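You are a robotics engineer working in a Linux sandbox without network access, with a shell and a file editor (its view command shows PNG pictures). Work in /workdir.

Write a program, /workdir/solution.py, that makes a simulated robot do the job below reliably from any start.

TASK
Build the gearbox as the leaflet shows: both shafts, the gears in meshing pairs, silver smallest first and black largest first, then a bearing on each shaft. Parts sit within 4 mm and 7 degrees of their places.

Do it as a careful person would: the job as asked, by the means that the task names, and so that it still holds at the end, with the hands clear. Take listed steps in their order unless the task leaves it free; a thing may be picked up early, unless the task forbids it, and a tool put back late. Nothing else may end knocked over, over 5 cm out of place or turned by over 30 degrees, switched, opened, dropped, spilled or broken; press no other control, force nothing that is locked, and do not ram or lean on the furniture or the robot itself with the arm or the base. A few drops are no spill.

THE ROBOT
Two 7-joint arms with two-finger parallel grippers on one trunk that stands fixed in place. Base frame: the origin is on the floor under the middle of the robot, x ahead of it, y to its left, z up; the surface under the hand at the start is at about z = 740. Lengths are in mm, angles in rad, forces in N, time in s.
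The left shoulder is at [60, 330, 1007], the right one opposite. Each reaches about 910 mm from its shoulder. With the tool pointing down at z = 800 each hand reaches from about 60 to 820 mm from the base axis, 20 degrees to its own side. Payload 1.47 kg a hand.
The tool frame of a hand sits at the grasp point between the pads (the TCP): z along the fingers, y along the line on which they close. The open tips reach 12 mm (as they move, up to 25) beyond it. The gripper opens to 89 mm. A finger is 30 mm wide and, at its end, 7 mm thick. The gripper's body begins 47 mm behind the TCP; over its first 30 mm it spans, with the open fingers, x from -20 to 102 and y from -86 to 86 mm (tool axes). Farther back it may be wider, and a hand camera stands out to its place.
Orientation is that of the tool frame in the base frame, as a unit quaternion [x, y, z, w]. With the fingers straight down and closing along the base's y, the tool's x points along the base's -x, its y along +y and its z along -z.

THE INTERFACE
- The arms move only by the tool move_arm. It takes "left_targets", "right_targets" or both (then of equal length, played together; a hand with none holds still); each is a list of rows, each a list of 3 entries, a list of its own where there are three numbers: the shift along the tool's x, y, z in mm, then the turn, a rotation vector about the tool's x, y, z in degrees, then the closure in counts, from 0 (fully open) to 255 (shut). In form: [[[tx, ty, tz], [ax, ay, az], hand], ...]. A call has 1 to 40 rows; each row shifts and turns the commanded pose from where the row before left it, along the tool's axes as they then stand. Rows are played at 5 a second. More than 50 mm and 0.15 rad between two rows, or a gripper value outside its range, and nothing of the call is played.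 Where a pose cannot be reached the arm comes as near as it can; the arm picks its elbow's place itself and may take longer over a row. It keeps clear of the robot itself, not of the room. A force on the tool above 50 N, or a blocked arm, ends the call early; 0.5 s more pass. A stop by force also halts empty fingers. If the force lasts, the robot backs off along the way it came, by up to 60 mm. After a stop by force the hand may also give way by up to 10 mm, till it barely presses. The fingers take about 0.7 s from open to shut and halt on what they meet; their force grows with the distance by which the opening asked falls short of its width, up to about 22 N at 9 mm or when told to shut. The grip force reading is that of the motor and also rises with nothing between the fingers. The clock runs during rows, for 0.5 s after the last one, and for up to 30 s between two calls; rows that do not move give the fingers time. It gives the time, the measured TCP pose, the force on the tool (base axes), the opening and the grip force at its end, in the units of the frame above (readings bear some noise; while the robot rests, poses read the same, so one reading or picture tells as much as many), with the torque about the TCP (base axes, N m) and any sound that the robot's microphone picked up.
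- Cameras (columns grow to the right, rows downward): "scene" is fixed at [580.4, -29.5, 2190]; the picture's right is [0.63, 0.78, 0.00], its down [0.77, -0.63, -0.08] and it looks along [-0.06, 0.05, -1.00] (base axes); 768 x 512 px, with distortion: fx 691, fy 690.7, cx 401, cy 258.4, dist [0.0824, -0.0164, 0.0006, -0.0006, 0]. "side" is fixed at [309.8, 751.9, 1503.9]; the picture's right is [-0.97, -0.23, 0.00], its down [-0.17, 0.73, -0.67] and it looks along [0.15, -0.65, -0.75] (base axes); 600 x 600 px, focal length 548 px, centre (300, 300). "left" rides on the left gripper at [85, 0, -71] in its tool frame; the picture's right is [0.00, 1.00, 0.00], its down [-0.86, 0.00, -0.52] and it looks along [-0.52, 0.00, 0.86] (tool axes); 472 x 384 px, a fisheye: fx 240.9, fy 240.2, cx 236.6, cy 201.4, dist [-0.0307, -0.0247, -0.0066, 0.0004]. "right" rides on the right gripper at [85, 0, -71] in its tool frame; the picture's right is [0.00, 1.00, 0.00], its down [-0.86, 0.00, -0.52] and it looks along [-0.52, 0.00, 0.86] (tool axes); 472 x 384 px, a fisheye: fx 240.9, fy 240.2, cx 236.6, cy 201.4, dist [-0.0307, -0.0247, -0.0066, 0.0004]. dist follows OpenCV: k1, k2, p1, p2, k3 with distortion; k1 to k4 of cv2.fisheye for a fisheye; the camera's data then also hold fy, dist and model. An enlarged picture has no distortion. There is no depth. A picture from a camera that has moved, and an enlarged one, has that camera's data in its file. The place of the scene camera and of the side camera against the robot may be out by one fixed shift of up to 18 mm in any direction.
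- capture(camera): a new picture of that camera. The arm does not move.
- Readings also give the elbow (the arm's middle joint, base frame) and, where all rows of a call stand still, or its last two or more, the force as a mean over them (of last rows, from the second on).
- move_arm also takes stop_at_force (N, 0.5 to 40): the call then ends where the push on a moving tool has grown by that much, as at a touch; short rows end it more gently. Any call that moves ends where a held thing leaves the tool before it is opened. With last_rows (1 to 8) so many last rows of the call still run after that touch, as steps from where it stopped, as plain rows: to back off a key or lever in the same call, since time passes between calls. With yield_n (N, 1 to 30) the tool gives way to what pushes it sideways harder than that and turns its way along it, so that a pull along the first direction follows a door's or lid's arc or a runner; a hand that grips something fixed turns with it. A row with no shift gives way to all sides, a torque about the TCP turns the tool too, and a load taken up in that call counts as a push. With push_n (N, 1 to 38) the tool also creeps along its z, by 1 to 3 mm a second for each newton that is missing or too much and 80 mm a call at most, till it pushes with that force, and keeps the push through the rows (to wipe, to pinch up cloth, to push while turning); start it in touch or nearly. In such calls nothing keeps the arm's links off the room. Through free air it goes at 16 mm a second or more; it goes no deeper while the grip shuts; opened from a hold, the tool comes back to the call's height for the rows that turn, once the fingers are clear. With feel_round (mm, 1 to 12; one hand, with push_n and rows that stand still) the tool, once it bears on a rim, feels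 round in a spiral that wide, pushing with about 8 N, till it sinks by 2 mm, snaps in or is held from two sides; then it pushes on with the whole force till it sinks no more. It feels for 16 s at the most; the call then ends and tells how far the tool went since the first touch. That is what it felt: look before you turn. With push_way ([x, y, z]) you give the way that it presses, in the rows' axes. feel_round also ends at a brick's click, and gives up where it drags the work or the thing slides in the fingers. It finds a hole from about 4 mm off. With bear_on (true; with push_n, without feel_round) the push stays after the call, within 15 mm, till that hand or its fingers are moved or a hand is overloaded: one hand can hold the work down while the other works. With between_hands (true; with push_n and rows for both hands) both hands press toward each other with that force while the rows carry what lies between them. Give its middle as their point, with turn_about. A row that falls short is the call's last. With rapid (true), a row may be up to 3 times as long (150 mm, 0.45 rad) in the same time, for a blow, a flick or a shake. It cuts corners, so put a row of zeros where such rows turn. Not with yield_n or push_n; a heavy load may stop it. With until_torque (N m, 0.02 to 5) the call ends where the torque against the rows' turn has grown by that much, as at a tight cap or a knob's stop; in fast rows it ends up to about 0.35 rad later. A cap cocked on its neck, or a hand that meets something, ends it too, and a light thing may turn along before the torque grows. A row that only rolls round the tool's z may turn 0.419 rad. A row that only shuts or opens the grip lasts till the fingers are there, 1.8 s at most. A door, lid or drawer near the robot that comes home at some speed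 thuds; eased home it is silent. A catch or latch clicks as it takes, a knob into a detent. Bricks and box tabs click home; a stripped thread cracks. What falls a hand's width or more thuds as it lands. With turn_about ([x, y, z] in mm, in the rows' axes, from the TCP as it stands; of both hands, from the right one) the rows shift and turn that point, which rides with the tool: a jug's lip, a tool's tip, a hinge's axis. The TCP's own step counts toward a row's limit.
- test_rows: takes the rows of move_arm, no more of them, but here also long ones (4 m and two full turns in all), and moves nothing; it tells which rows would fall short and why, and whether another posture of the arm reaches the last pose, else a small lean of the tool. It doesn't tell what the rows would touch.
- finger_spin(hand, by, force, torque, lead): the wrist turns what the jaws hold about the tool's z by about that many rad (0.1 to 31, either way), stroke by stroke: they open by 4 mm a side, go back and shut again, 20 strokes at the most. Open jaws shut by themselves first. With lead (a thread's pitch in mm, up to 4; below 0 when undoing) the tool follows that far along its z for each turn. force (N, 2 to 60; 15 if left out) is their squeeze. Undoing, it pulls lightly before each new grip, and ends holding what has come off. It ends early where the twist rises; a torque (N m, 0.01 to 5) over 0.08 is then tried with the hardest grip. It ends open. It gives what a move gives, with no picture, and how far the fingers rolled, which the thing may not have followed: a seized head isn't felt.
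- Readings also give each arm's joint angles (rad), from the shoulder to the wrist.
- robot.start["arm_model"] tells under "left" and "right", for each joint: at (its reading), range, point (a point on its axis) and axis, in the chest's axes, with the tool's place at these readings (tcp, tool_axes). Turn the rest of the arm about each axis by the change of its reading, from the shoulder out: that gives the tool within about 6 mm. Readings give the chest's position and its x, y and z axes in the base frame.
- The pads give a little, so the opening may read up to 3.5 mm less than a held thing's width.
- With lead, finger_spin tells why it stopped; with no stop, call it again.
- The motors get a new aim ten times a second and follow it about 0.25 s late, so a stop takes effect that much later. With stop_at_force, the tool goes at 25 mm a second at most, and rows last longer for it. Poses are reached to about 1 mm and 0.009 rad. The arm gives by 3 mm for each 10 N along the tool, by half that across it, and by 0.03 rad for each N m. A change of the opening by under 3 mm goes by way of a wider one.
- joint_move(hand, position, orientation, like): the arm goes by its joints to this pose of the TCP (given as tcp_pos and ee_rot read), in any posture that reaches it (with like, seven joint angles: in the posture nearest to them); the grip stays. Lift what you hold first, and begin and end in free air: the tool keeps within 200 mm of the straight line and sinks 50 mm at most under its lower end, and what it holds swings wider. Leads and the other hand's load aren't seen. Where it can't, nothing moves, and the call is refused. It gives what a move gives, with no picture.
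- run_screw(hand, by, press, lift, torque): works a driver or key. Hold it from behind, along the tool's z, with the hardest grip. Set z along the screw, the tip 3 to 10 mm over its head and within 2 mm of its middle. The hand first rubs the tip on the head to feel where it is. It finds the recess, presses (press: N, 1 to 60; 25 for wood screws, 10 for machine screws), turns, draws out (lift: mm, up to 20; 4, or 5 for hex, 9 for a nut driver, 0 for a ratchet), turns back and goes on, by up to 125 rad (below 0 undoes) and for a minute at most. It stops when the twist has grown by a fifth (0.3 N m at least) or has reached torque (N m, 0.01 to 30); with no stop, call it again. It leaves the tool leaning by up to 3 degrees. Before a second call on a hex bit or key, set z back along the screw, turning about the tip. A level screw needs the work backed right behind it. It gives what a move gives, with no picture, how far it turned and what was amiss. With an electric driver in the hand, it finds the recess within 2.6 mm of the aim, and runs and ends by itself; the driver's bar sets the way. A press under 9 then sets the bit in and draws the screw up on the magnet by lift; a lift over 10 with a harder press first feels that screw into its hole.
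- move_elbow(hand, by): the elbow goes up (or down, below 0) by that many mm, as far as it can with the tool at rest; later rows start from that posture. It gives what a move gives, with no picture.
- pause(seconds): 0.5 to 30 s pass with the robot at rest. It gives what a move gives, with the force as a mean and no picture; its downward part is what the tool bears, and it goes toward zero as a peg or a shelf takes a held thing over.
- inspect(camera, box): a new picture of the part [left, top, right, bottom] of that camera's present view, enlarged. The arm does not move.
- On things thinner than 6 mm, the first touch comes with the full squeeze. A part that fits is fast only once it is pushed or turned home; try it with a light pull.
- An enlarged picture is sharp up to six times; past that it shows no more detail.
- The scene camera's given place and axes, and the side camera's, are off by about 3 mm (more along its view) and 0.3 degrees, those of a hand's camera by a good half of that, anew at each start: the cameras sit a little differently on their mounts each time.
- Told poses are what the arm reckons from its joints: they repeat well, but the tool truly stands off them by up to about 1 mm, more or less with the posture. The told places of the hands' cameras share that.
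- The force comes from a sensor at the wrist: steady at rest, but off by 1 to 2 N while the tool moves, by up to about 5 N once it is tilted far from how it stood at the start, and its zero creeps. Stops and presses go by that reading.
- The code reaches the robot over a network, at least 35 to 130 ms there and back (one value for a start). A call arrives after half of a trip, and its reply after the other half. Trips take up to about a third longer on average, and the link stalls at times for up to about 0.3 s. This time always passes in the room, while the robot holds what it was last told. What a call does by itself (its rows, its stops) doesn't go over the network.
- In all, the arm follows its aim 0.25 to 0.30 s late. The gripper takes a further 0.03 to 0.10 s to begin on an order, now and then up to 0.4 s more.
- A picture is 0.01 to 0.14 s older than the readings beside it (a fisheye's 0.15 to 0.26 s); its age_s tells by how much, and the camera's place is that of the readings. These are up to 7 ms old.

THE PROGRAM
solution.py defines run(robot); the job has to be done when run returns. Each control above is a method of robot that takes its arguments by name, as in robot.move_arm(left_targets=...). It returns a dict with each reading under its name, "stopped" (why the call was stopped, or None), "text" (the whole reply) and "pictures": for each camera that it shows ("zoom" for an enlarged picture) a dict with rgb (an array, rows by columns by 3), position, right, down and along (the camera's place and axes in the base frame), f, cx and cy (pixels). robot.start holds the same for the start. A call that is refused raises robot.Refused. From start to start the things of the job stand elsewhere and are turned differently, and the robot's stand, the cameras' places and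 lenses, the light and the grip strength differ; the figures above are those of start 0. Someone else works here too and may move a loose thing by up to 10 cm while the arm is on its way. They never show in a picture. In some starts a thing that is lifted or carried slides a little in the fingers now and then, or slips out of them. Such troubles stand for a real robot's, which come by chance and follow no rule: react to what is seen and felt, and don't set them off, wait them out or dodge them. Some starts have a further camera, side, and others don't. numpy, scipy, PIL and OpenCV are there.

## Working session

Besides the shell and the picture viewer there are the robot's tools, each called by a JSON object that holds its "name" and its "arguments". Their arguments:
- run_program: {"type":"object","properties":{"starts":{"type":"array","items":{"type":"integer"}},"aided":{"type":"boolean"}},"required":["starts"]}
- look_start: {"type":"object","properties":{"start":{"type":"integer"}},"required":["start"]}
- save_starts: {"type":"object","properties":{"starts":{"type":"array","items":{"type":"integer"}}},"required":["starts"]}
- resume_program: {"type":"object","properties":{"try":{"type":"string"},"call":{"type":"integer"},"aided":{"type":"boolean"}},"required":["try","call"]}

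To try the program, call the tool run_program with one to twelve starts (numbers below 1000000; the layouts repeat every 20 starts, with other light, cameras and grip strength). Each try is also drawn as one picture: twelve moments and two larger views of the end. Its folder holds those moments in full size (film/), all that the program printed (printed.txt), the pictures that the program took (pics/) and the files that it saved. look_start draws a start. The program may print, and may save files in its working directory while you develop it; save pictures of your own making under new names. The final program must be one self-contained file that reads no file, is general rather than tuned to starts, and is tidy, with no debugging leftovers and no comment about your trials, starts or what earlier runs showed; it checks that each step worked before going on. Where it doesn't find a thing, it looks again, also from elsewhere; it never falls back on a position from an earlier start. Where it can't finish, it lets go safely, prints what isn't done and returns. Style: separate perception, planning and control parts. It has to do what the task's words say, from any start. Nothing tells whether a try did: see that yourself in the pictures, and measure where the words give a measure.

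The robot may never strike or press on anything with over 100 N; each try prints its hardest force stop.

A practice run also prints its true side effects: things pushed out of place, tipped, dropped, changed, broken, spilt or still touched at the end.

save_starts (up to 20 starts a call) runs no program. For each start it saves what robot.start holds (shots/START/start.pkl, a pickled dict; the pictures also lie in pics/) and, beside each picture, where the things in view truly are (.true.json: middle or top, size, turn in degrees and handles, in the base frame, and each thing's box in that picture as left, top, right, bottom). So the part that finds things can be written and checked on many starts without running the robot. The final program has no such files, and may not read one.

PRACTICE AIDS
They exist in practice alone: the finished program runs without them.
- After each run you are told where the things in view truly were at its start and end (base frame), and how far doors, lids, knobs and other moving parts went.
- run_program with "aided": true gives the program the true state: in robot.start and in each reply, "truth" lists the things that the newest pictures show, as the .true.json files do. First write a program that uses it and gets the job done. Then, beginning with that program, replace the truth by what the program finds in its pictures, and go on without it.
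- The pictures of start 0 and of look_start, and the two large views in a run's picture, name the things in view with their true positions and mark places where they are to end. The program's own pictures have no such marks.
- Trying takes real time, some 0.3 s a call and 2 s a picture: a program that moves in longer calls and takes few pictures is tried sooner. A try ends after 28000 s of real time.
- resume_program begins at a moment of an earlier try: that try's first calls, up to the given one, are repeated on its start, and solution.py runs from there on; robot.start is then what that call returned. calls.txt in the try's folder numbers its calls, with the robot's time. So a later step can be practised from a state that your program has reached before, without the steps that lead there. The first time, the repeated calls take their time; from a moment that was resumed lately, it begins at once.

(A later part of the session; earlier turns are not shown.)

```bash
cd /workdir; wc -l src/*.py dev/*.py; cat src/a_geometry.py src/e_plan.py
```

```text
   204 src/a_geometry.py
   170 src/b_view.py
   106 src/c_case.py
   191 src/d_parts.py
   285 src/e_plan.py
   170 src/f_arm.py
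   394 src/g_job.py
    81 dev/base.py
    18 dev/e1.py
    27 dev/e2.py
    42 dev/e3.py
    21 dev/e4.py
    35 dev/e5.py
    45 dev/e6.py
     9 dev/ed.py
    36 dev/lib.py
    13 dev/mont.py
    46 dev/shim.py
     8 dev/sum.py
    15 dev/t_cand.py
    27 dev/t_case0.py
    25 dev/t_case1.py
    22 dev/t_case2.py
    13 dev/t_id.py
    22 dev/t_prof.py
     8 dev/t_show.py
    34 dev/tools.py
     9 dev/v.py
  2076 total
"""Builds the gearbox: two shafts, four meshing pairs of gears and two bearings.

Lengths are in mm, angles in rad, and places in the robot's base frame.
The file has four parts: the things, perception, planning and control.
"""
from dataclasses import dataclass, field, replace

import cv2
import numpy as np
from scipy.ndimage import maximum_filter
from scipy.spatial.transform import Rotation

# =============================================================================
# The things
# =============================================================================

UP = np.array([0.0, 0.0, 1.0])
TABLE_Z = 740.0
BOARD_Z = 749.0
HOLDER_Z = 771.0
SEAT_Z = 776.0
RIM_Z = 796.0
STACK_BASE = 779.0
STACK_TOP = 864.0
SEAT_SPACING = 40.0
SHAFT_FOOT = 20.0
COLLAR_THICKNESS = 2.0
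COLLAR_RADIUS = 10.0
LEAFLET_HALF_WIDTH = 210.0
LEAFLET_TOP = (151.0, 262.0)


def unit(vector):
    return vector / np.linalg.norm(vector, axis=-1, keepdims=True)


def wrap(angle):
    return (angle + np.pi) % (2 * np.pi) - np.pi


def turn(rotation_vector):
    return cv2.Rodrigues(np.asarray(rotation_vector, float))[0]


def yawed(angle):
    return turn([0.0, 0.0, angle])


def heading(angle):
    angle = np.asarray(angle, float)
    return np.stack([np.cos(angle), np.sin(angle), np.zeros_like(angle)], -1)


def bearing_of(vector):
    return float(np.arctan2(vector[1], vector[0]))


def at_height(point, z):
    return np.array([point[0], point[1], z], float)


def flat_distance(a, b):
    return float(np.hypot(a[0] - b[0], a[1] - b[1]))


@dataclass
class Pose:
    """A place and the three axes of a thing, as the columns of a matrix."""
    place: np.ndarray
    axes: np.ndarray = field(default_factory=lambda: np.eye(3))

    def apply(self, points):
        return np.asarray(points, float) @ self.axes.T + self.place

    def local(self, points):
        return (np.asarray(points, float) - self.place) @ self.axes

    def __mul__(self, other):
        return Pose(self.apply(other.place), self.axes @ other.axes)

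    def inverse(self):
        return Pose(-self.place @ self.axes, self.axes.T)

    def moved(self, shift, rotation=(0.0, 0.0, 0.0)):
        return Pose(self.place + shift, turn(rotation) @ self.axes)

    @property
    def axis(self):
        return self.axes[:, 2]

    @property
    def tilt(self):
        return float(np.arccos(min(1.0, abs(self.axes[2, 2]))))

    @property
    def yaw(self):
        return bearing_of(self.axes[:, 0])


def rotation_vector(axes):
    return Rotation.from_matrix(axes).as_rotvec()


def lean_of(axis):
    """The shortest rotation, as a vector, that takes the vertical to this direction."""
    across = np.cross(UP, axis)
    return across * np.arctan2(np.linalg.norm(across), axis[2]) / (np.linalg.norm(across) + 1e-12)


def levelled(pose):
    return pose.moved(0.0, -lean_of(pose.axis))


def circle(radius, z, centre=(0.0, 0.0), start=0.0, end=2 * np.pi, spacing=1.2):
    """Edge samples along a circle: rows of a point and the edge's direction there."""
    count = max(8, int(radius * (end - start) / spacing))
    angles = start + (end - start) * (np.arange(count) + 0.5) / count
    return np.hstack([heading(angles) * radius + [centre[0], centre[1], z], heading(angles + np.pi / 2)])


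def line(start, end, spacing=2.0):
    start, end = np.array(start, float), np.array(end, float)
    count = max(2, int(np.linalg.norm(end - start) / spacing))
    points = start + np.outer((np.arange(count) + 0.5) / count, end - start)
    return np.hstack([points, np.tile(unit(end - start), (count, 1))])


@dataclass(frozen=True)
class Wheel:
    """A gear or a bearing, about its middle; z is its axis and x runs through a tooth."""
    name: str
    radius: float
    height: float
    circles: tuple
    teeth: int = 0

    def edges(self, eye, spacing=1.2):
        return np.vstack([circle(radius, z, spacing=spacing) for radius, z in self.circles])

    def resting_height(self, tilt):
        """How high its middle is above the floor that it touches."""
        return max(z * np.cos(tilt) + radius * np.sin(tilt) for radius, z in (*self.circles, (self.radius - 1.2, 5.0)))


@dataclass(frozen=True)
class Shaft:
    """A shaft, about the underside of its collar; z points to its top."""
    name: str
    height: float
    stretches: tuple
    radius: float = 6.0

    def edges(self, eye, spacing=1.2):
        """The edges that show from the point eye."""
        near = bearing_of(eye)
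        edges = [circle(COLLAR_RADIUS, COLLAR_THICKNESS, start=near - 2.2, end=near + 2.2, spacing=spacing),
                 circle(4.5, self.height, spacing=spacing)]
        for radius, low, high in self.stretches:
            aside = np.arccos(min(1.0, radius / np.hypot(eye[0], eye[1])))
            for outward in radius * heading([near - aside, near + aside]):
                edges.append(line(outward + low * UP, outward + high * UP, 3.0 * spacing))
        return np.vstack(edges)


def gear(name, teeth, bore, hub):
    """A gear of module 2, whose pitch radius in mm equals its number of teeth."""
    root = teeth - 2.5
    circles = [(bore, 6.0), (bore + 1.0, 7.0), (hub, 7.0)]
    circles += [(root, 5.0)] * (root > hub + 1.0) + [(root - 2.5, 5.0)] * (root > hub + 5.0)
    return Wheel(name, teeth + 2.0, 14.0, tuple(circles), teeth)


SIZES = ("smallest", "small", "large", "largest")
SILVER_GEARS = [gear(f"{size} silver gear", teeth, 6.2, 10.2) for size, teeth in zip(SIZES, (13, 16, 19, 22))]
BLACK_GEARS = [gear(f"{size} black gear", teeth, 7.7, 11.7) for size, teeth in zip(SIZES, (18, 21, 24, 27))]
BEARING = Wheel("ball bearing", 16.0, 10.0, ((6.1, 4.2), (6.93, 5.0), (8.67, 5.0), (13.36, 5.0), (15.75, 5.0)))
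WHEELS = SILVER_GEARS + BLACK_GEARS + [BEARING]
SHAFTS = [Shaft("main shaft", 88.0, ((6.0, 4.0, 85.0),)),
          Shaft("lay shaft", 78.0, ((7.5, 4.0, 56.0), (6.0, 60.0, 75.0)))]


@dataclass(frozen=True)
class Step:
    """A part and its place: on the main seat (0) or the lay seat (1), at height z."""
    kind: object
    seat: int
    z: float

    def __str__(self):
        return f"{self.kind.name} on the {('main', 'lay')[self.seat]} seat"

    def place_in(self, case):
        return case.apply([self.seat * SEAT_SPACING, 0.0, self.z - SEAT_Z])


def leaflet_steps():
    steps, base = [Step(shaft, seat, SEAT_Z) for seat, shaft in enumerate(SHAFTS)], STACK_BASE
    for pair in [*zip(SILVER_GEARS, reversed(BLACK_GEARS)), (BEARING, BEARING)]:
        steps += [Step(wheel, seat, base + wheel.height / 2) for seat, wheel in enumerate(pair)]
        base += pair[0].height
    return steps


STEPS = leaflet_steps()


# =============================================================================
# Planning
# =============================================================================

DOWN = np.diag([-1.0, 1.0, -1.0])
PALM = 47.0
FULL_OPENING = 89.0
TIP_GAP = 2.0
GRASP_ROOM = 16.0
RELEASE_ROOM = 8.0
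SHAFT_GRIP_DEPTH = 25.0
CARRY_Z = STACK_TOP + 16.0
MOST_TOOL_LEAN = 0.2


def tip_reach(opening):
    """How far the finger tips reach beyond the TCP; they move on arcs."""
    return np.sqrt(55.0 ** 2 - (opening / 2 - 8.94) ** 2) - 29.64


def grid(xs, ys, z, spacing):
    axes = [np.linspace(low, high, int(np.ceil((high - low) / spacing)) + 1) for low, high in (xs, ys)]
    points = np.array([(x, y, z) for x in axes[0] for y in axes[1]])
    return np.vstack([points, points * [1.0, -1.0, 1.0]])


def hand_points(width, room):
    """The undersides of the hand, in the tool frame, with the fingers that much wider than a part."""
    inner, outer, tip = width / 2, (width + room) / 2, tip_reach(width)
    return np.vstack([grid((-15, 15), (inner, outer + 8.0), tip, 5.0),
                      grid((-20, 20), (inner + 8.0, outer + 22.0), tip - 32.0, 8.0),
                      grid((-20, 20), (inner + 8.0, outer + 42.0), tip - 50.0, 10.0),
                      grid((-20, 20), (0, 86), -PALM, 6.0),
                      grid((26, 102), (0, 45), -PALM, 7.0),
                      grid((-70, 70), (0, 70), -130.0, 35.0)])


def post(place, radius, top):
    return wall(place, place, radius, top)


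def wall(start, end, radius, top):
    """An obstacle: all that lies below top and within radius of a level line."""
    return [start[0], start[1], end[0], end[1], radius, top]


def gaps(points, obstacles):
    """For each point and obstacle, the level distance between them and the point's height above it."""
    obstacles = np.asarray(obstacles, float)
    along, offsets = obstacles[:, 2:4] - obstacles[:, :2], points[:, None, :2] - obstacles[:, :2]
    share = np.clip((offsets * along).sum(-1) / ((along ** 2).sum(-1) + 1e-9), 0.0, 1.0)
    level = np.linalg.norm(offsets - share[..., None] * along, axis=-1) - obstacles[:, 4]
    return level, points[:, 2:] - obstacles[:, 5]


def room_around(points, obstacles):
    return float(np.maximum(*gaps(points, obstacles)).min())


def clear_of(tool, points, obstacles):
    """How far the tool must stay back along its axis to clear the obstacles, and its room aside then."""
    level, above = gaps(tool.apply(points), obstacles)
    lift = float(np.max(TIP_GAP - above[level < 2.0], initial=0.0))
    return lift / -tool.axis[2], float(np.min(level[above + lift < TIP_GAP - 0.1], initial=50.0))


def case_obstacles(case):
    corners = zip(((42, 14), (-2, 14), (-2, -14), (42, -14)), np.pi / 2 * np.arange(4))
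    pocket = [[x, y, 0.0] + 38.0 * heading(start + step) for (x, y), start in corners
              for step in np.linspace(0.0, np.pi / 2, 4)]
    chamber = [[*CRANK_CENTRE, 0.0] + 49.0 * heading(angle) for angle in np.linspace(0.0, 2 * np.pi, 12, endpoint=False)]
    plate = [(-147.0, -67.0, 0.0), (103.0, -67.0, 0.0), (103.0, 67.0, 0.0), (-147.0, 67.0, 0.0)]
    obstacles = [post(case.apply([x, y, 0.0]), 7.0, RIM_Z) for x, y in BOLT_HOLES]
    for outline, top in ((pocket, RIM_Z), (chamber, RIM_Z), (plate, BOARD_Z)):
        outline = case.apply(outline)
        obstacles += [wall(start, end, 3.0, top) for start, end in zip(outline, np.roll(outline, 1, axis=0))]
    return obstacles


def leaflet_obstacles(leaflet):
    depth, height = LEAFLET_TOP
    return [wall(*leaflet.apply([(x, side * LEAFLET_HALF_WIDTH, 0.0) for side in (-1, 1)]), 14.0,
                 TABLE_Z + height * min(1.0, (x + 20.0) / depth) + 5.0) for x in np.arange(0.0, 200.0, 20.0)]


def part_obstacle(kind, pose):
    if isinstance(kind, Shaft):
        return post(pose.place, 8.5, pose.place[2] + kind.height)
    rise = kind.radius * np.sin(pose.tilt) + (5.0 if kind else 7.0)
    return post(pose.place, kind.radius, pose.place[2] + rise)


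@dataclass
class Bench:
    """What is known about the things on the bench."""
    case: Pose = None
    leaflet: Pose = None
    holders: list = field(default_factory=list)
    loose: list = field(default_factory=list)
    built: dict = field(default_factory=dict)

    def obstacles(self, but=None):
        obstacles = case_obstacles(self.case) if self.case else [post([0.0, 0.0], 0.0, TABLE_Z)]
        obstacles += leaflet_obstacles(self.leaflet) if self.leaflet else []
        obstacles += [post(holder, 24.0, HOLDER_Z) for holder in self.holders]
        obstacles += [part_obstacle(part.kind, part.pose) for part in self.loose if part.kind and part is not but]
        return obstacles + [part_obstacle(step.kind, Pose(step.place_in(self.case))) for step in self.built]

    def bare_seats(self):
        return [step.seat for step in STEPS[:2] if step not in self.built]

    def wanted(self):
        return list(dict.fromkeys(step.kind for step in STEPS if step not in self.built))

    def in_case(self, point):
        x, y, _ = self.case.local(point)
        return -140.0 < x < 83.0 and abs(y) < 55.0

    def floors(self, point):
        """The heights at which something may rest at this place, the lowest first."""
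        if not self.in_case(point):
            return [TABLE_Z, BOARD_Z]
        return [SEAT_Z, RIM_Z] + sorted({step.z + rise for step in self.built if step in STEPS[2:] for rise in (3.0, 7.0)})

    def belongs_to_fixtures(self, view, point):
        """Whether what is seen at this point is the leaflet, a bearing of the case or a fitted part."""
        centres = [self.case.apply([x, 0.0, 0.0]) for x in (CRANK_CENTRE[0], 0.0, SEAT_SPACING)]
        centres += [self.case.apply([x, y, RIM_Z - SEAT_Z]) for x, y in BOLT_HOLES]
        centres += [step.place_in(self.case) + UP * (step.kind.height if step in STEPS[:2] else 5.0) for step in self.built]
        if any(flat_distance(view.slide(point, centre[2]), centre) < 10.0 for centre in centres):
            return True
        if self.leaflet is None:
            return False
        x, y, _ = self.leaflet.local(view.slide(point, TABLE_Z))
        return x > 0.0 and abs(y) < LEAFLET_HALF_WIDTH

    def leads(self, kind):
        """The sightings that may be the part, the most promising first."""
        def promise(part):
            rivals = [other.score for other in self.loose if other.kind is part.kind]
            if part.kind is kind:
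                return 2.0 + part.score
            if part.kind and part.score >= sorted(rivals)[-2 if part.kind is BEARING and len(rivals) > 1 else -1]:
                return 0.5 - part.score
            return 1.0 + part.score

        return sorted((part for part in self.loose if part.kind is kind or not part.close_up), key=promise, reverse=True)


def ledge_under(part, floor):
    """The edge on which a leaning wheel rests, a little lower than it is: the fingers may come down to it."""
    uphill = -unit(part.pose.axis * [1.0, 1.0, 0.0])
    underside = part.pose.apply([0.0, 0.0, -part.kind.height / 2])
    top = floor + BOARD_Z - TABLE_Z
    run = np.clip((top - underside[2]) / np.tan(part.pose.tilt), -part.kind.radius, part.kind.radius)
    middle, across = underside + (run + 42.0) * uphill, 60.0 * np.cross(UP, uphill)
    return wall(middle - across, middle + across, 40.0, top - 1.0)


def floor_under(part, floors):
    if isinstance(part.kind, Shaft):
        return BOARD_Z
    lowest = part.pose.place[2] - part.kind.resting_height(part.pose.tilt)
    return max([floor for floor in floors if floor < lowest + 3.0], default=floors[0])


def grasp_turns(kind):
    """Turns of the hand about a part's axis; for a gear, those that set a pad on two teeth."""
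    teeth = getattr(kind, "teeth", 0)
    if not teeth:
        return np.radians(np.arange(0, 360, 10))
    return np.pi / 2 + np.pi / teeth * np.arange(1, 2 * teeth + 1, 1 if teeth % 2 else 2)


def plan_grasps(part, floor, obstacles, roughness):
    """Tool poses at which to grip a part, each with a cost."""
    kind, pose, width = part.kind, part.pose, 2 * part.kind.radius
    upright = isinstance(kind, Shaft)
    depth = kind.height - SHAFT_GRIP_DEPTH if upright else tip_reach(width) + TIP_GAP - kind.height / 2
    leaning = pose.tilt > 0.05
    ground = [post(pose.place, 200.0, floor - 0.5)] + ([ledge_under(part, floor)] if leaning else [])
    points = hand_points(width, GRASP_ROOM)
    pads = grid((-17, 17), (kind.radius - 4.0, kind.radius + GRASP_ROOM / 2 + 10.0), tip_reach(width), 3.0)
    grasps = []
    for straighten in (0.0, 0.5, 1.0) if leaning else (0.0,):
        for angle in grasp_turns(kind):
            axes = turn(-straighten * lean_of(pose.axis)) @ pose.axes @ yawed(angle) @ DOWN
            if abs(axes[:, 1] @ pose.axis) > 0.07:
                continue
            for shift in (0.0,) if upright else (0.0, -4.0, 4.0):
                tool = Pose(pose.place - depth * axes[:, 2] + shift * axes[:, 0], axes)
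                lift, room = clear_of(tool, points, obstacles)
                lift = max(lift, clear_of(tool, points, ground)[0])
                if lift < 4.5 + 4.0 * straighten:
                    cost = 3.0 * lift + 20.0 / room + 0.4 * abs(shift) + 25.0 * straighten * pose.tilt
                    cost += 0.0 if upright else (10.0 if leaning else 60.0) * roughness(tool.apply(pads))
                    grasps.append((cost + 15.0 * abs(axes[2, 1]), tool.moved(-lift * tool.axis)))
    return grasps


def meshing_turns(step, bench):
    """The turns about its axis that a part may have in its place."""
    if step.kind not in BLACK_GEARS:
        return bench.case.yaw + np.radians(np.arange(0, 360, 10))
    mate = STEPS[STEPS.index(step) - 1]
    teeth, between = step.kind.teeth, bench.case.yaw
    first = between + np.pi + (np.pi - mate.kind.teeth * (bench.built[mate].yaw - between)) / teeth
    return first + 2 * np.pi / teeth * np.arange(teeth)


def plan_fits(step, held, bench):
    """Tool poses at which to let go of a part held at this pose in the tool, each with a cost.

    Where the palm would meet a shaft's top, the part is let go higher up and slides the rest of the way.
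    """
    points, obstacles = hand_points(2 * step.kind.radius, RELEASE_ROOM), bench.obstacles()
    outward, fits = bench.case.axes[:, 0] * (2 * step.seat - 1), []
    for angle in meshing_turns(step, bench):
        tool = Pose(step.place_in(bench.case) + 0.3 * UP, yawed(angle)) * held.inverse()
        lift, room = clear_of(tool, points, obstacles)
        if lift < 30.0 and tool.tilt < MOST_TOOL_LEAN:
            fits.append((0.7 * lift + 20.0 / room - 3.0 * tool.axes[:, 0] @ outward, tool.moved(lift * UP)))
    return fits


def plan_set_downs(kind, held, spot, obstacles):
    """Tool poses, each with a cost, that bring a held part's lowest point to the table at a free spot."""
    points, downs = hand_points(2 * kind.radius, GRASP_ROOM), []
    for yaw in np.radians(np.arange(0, 360, 15)):
        tool = Pose(np.zeros(3), yawed(yaw) @ DOWN)
        tool = tool.moved(at_height(spot, TABLE_Z + hanging_depth(kind, tool * held)) - (tool * held).place * [1, 1, 0])
        lift, room = clear_of(tool, points, obstacles)
        if lift < 1.0:
            downs.append((20.0 / room, tool))
    return downs


def hanging_depth(kind, pose):
    """How far below the origin a part at this pose reaches."""
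    ends = (-SHAFT_FOOT, kind.height) if isinstance(kind, Shaft) else (-kind.height / 2, kind.height / 2)
    return kind.radius * np.sin(pose.tilt) - min(pose.apply([0.0, 0.0, z])[2] for z in ends)


def plan_hovers(place, obstacles):
    """Poses from which the hand's camera looks down at what lies under place, each with a cost."""
    points, hovers = hand_points(FULL_OPENING, 0.0), []
    for back in (0.0, 50.0):
        for yaw in np.radians(np.arange(0, 360, 15)):
            tool = Pose(place - [back, 0.0, 0.0], yawed(yaw) @ DOWN)
            room = room_around(tool.apply(points), obstacles)
            if room > 10.0:
                hovers.append((20.0 / room + back * (0.1 + 0.2 * np.cos(yaw)) ** 2 + 0.1 * back, tool))
    return hovers


def lean_and_yaw(tool):
    lean = lean_of(-tool.axis)
    return lean, bearing_of((turn(-lean) @ tool.axes @ DOWN)[:, 0])


def sweep(start, end, roll=None, stride=45.0):
    """Poses at even steps along the straight way, the hand turning about the vertical by roll."""
    (lean, yaw), (end_lean, end_yaw) = lean_and_yaw(start), lean_and_yaw(end)
    roll = wrap(end_yaw - yaw) if roll is None else roll
    swing = abs(roll) + np.linalg.norm(end_lean - lean)
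    count = int(np.ceil(max(np.linalg.norm(end.place - start.place) / stride, swing / 0.14) - 1e-6))
    return [Pose(start.place + share * (end.place - start.place),
                 turn(lean + share * (end_lean - lean)) @ yawed(yaw + share * roll) @ DOWN)
            for share in np.arange(1, count + 1) / max(count, 1)]


def plan_route(start, end, roll, height, obstacles):
    """Up to the height, across and down; by way of a line nearer to the robot if something is in the way."""
    rise, fall = (Pose(at_height(pose.place, max(height, pose.place[2])), pose.axes) for pose in (start, end))
    points, routes = hand_points(FULL_OPENING, 0.0)[::3], []
    for back in (0.0, 60.0, 120.0, 200.0):
        first, last = rise.moved([-back, 0.0, 0.0]), fall.moved([-back, 0.0, 0.0])
        across = sweep(rise, first) + sweep(first, last, roll) + sweep(last, fall)
        room = min([room_around(pose.apply(points), obstacles) for pose in across], default=np.inf)
        routes.append((min(room, 12.0) - 0.01 * back, sweep(start, rise) + across + sweep(fall, end)))
        if room > 12.0:
            break
    return best_of(routes)[1]
```

```bash
cd /workdir; cat src/f_arm.py
```

```text
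# =============================================================================
# Control
# =============================================================================

class Setback(Exception):
    """A move did not go as planned; the step can be tried again."""


class Failure(Exception):
    """The job cannot go on."""


MOST_ROWS = 40
WRIST_LIMIT = 2.88


class Arm:
    """One arm with its gripper and its camera."""

    def __init__(self, robot, side):
        self.robot, self.side = robot, side
        self.sign = 1.0 if side == "left" else -1.0
        self.shoulder = np.array([60.0, 330.0 * self.sign, 1007.0])
        self.reading, self.closure = robot.start, 0
        self.aim = self.pose
        self.mount = None
        self.load, self.held = None, None
        picture = robot.start["pictures"][side]
        self.lens, self.camera_in_tool = View(picture), self.pose.inverse() * View(picture).camera

    @property
    def pose(self):
        axes = Rotation.from_quat(self.reading[f"{self.side}_ee_rot"]).as_matrix()
        return Pose(np.array(self.reading[f"{self.side}_tcp_pos"], float), axes)

    @property
    def opening(self):
        return self.reading[f"{self.side}_opening"]

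    def rows_through(self, poses):
        steps = [before.inverse() * after for before, after in zip([self.aim] + poses, poses)]
        return [[step.place.tolist(), np.degrees(rotation_vector(step.axes)).tolist(), self.closure] for step in steps]

    def play(self, poses, **options):
        """Moves through the poses. Returns False if the move was stopped on the way."""
        for first in range(0, len(poses), MOST_ROWS):
            part, start = poses[first:first + MOST_ROWS], self.aim
            self.reading = self.robot.move_arm(**{f"{self.side}_targets": self.rows_through(part)}, **options)
            self.aim = self.where_stopped([start] + part) if self.reading["stopped"] else part[-1]
            if self.load and self.opening < 2 * self.load.radius - 5.0:
                lost, self.load = self.load, None
                raise Setback(f"the {lost.name} slipped out of the fingers")
            if self.reading["stopped"]:
                return False
        return True

    def where_stopped(self, poses):
        """The commanded pose after a stop: the measured one, or the nearest on the way through the poses."""
        pose = self.pose
        if "now the measured" in self.reading["stopped"]:
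            return pose
        way = [poses[0]] + [between for ends in zip(poses, poses[1:]) for between in sweep(*ends, stride=0.3)]
        return min(way, key=lambda on_way: self.mismatch(on_way, pose))

    @staticmethod
    def mismatch(one, other):
        """How far two poses are apart, a turn counting as the shift that it gives 80 mm away."""
        return max(np.linalg.norm(one.place - other.place), 80.0 * np.linalg.norm(rotation_vector(one.axes.T @ other.axes)))

    def move(self, poses, tolerance=2.0):
        """Moves through free air, comes to rest, and makes up for what the arrival is off."""
        target = poses[-1] if poses else self.aim
        for _ in range(3):
            if not self.play(poses + [target]):
                raise Setback(f"the {self.side} arm was stopped: {self.reading['stopped']}")
            pose = self.pose
            reached = Pose(pose.place, pose.axes if self.mismatch(Pose(target.place, pose.axes), target) > 1.2 else target.axes)
            miss = self.mismatch(reached, target)
            if miss < tolerance:
                return
            self.aim = reached
            poses = sweep(reached, target)
        if miss > 3.0:
            raise Setback(f"the {self.side} arm fell {miss:.0f} mm short")

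    def move_to(self, target, tolerance=2.0):
        self.move(sweep(self.aim, target), tolerance)

    def feel_to(self, *legs, force=6.0):
        """Moves till a touch, along legs given as a target and a stride. Returns the way that is left."""
        poses = []
        for target, stride in legs:
            poses += sweep(poses[-1] if poses else self.aim, target, stride=stride)
        self.play(poses, stop_at_force=force)
        return float(np.linalg.norm(self.aim.place - legs[-1][0].place))

    def feel_round(self):
        """Feels about for the hole, pressing lightly, and goes in as far as it can."""
        self.play([self.aim], push_n=8.0, feel_round=4.0)
        self.aim = Pose(self.pose.place, self.aim.axes)

    def set_opening(self, opening):
        """The opening that the fingers take with the next move."""
        self.closure = int(np.clip((89.6 - opening) / 0.353, 0, 255))

    def grip(self, kind):
        self.set_opening(0.0)
        self.play([self.aim])
        if not -4.0 < self.opening - 2 * kind.radius < 4.0:
            raise Setback(f"the fingers closed to {self.opening:.0f} mm, not on the {kind.name}")
        self.load = kind

    def release(self, room):
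        self.load = None
        self.set_opening(self.opening + room)
        self.play([self.aim])

    def wrist_angles(self, poses):
        """The wrist joint's angle on a way: it makes up for the turn of the whole arm about the shoulder."""
        turns = np.unwrap([lean_and_yaw(pose)[1] - bearing_of(pose.place - self.shoulder) for pose in [self.aim] + poses])
        return self.reading[f"{self.side}_joint angles"][6] + self.sign * (turns - turns[0])

    def roll_to(self, target):
        """The turn about the vertical that takes the hand to a pose, and the wrist's angle there."""
        shortest = wrap(lean_and_yaw(target)[1] - lean_and_yaw(self.aim)[1])
        swing = wrap(bearing_of(target.place - self.shoulder) - bearing_of(self.aim.place - self.shoulder))
        angle = self.reading[f"{self.side}_joint angles"][6] + self.sign * (shortest - swing)
        return shortest + self.sign * (wrap(angle) - angle), wrap(angle)

    def route_to(self, target, obstacles):
        depth = hanging_depth(self.load, Pose(np.zeros(3), DOWN) * self.held) if self.load else 0.0
        return plan_route(self.aim, target, self.roll_to(target)[0], CARRY_Z + max(depth, 25.0), obstacles)

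    def travel(self, target, obstacles):
        self.move(self.route_to(target, obstacles))

    def can_follow(self, poses):
        poses = poses[::-1][::max(3, len(poses) // MOST_ROWS + 1)][::-1]
        if not poses:
            return True
        return "every row is in reach" in self.robot.test_rows(**{f"{self.side}_targets": self.rows_through(poses)})["text"]

    def choose(self, options, obstacles, wrist_limit=WRIST_LIMIT):
        """Of tool poses with costs, the cheapest that the arm can reach; None if there is none."""
        ranked = []
        for cost, pose in options:
            roll, angle = self.roll_to(pose)
            if abs(angle) < wrist_limit:
                ranked.append((cost + 0.6 * abs(roll) + 6.0 * max(0.0, abs(angle) - 2.5), pose))
        refused = []
        for _, pose in sorted(ranked, key=lambda option: option[0]):
            if len(refused) < 10 and all(self.mismatch(pose, other) > 20.0 for other in refused):
                if self.can_follow(self.route_to(pose, obstacles)):
                    return pose
                refused.append(pose)
        return None

    def look_wide(self):
        return View(self.robot.capture(camera=self.side)["pictures"][self.side], self.mount)

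    def look_at(self, point, radius):
        """An enlarged picture of what lies within radius of a point."""
        camera = self.pose * self.camera_in_tool
        half = radius * self.lens.focal[0] / np.linalg.norm(point - camera.place)
        half = min(half, self.lens.size[1] / 2 - 1)
        middle = np.clip(self.lens.project(point, camera), half, self.lens.size - half)
        box = [int(round(value)) for value in (*(middle - half), *(middle + half))]
        return View(self.robot.inspect(camera=self.side, box=box)["pictures"]["zoom"], self.mount)
```

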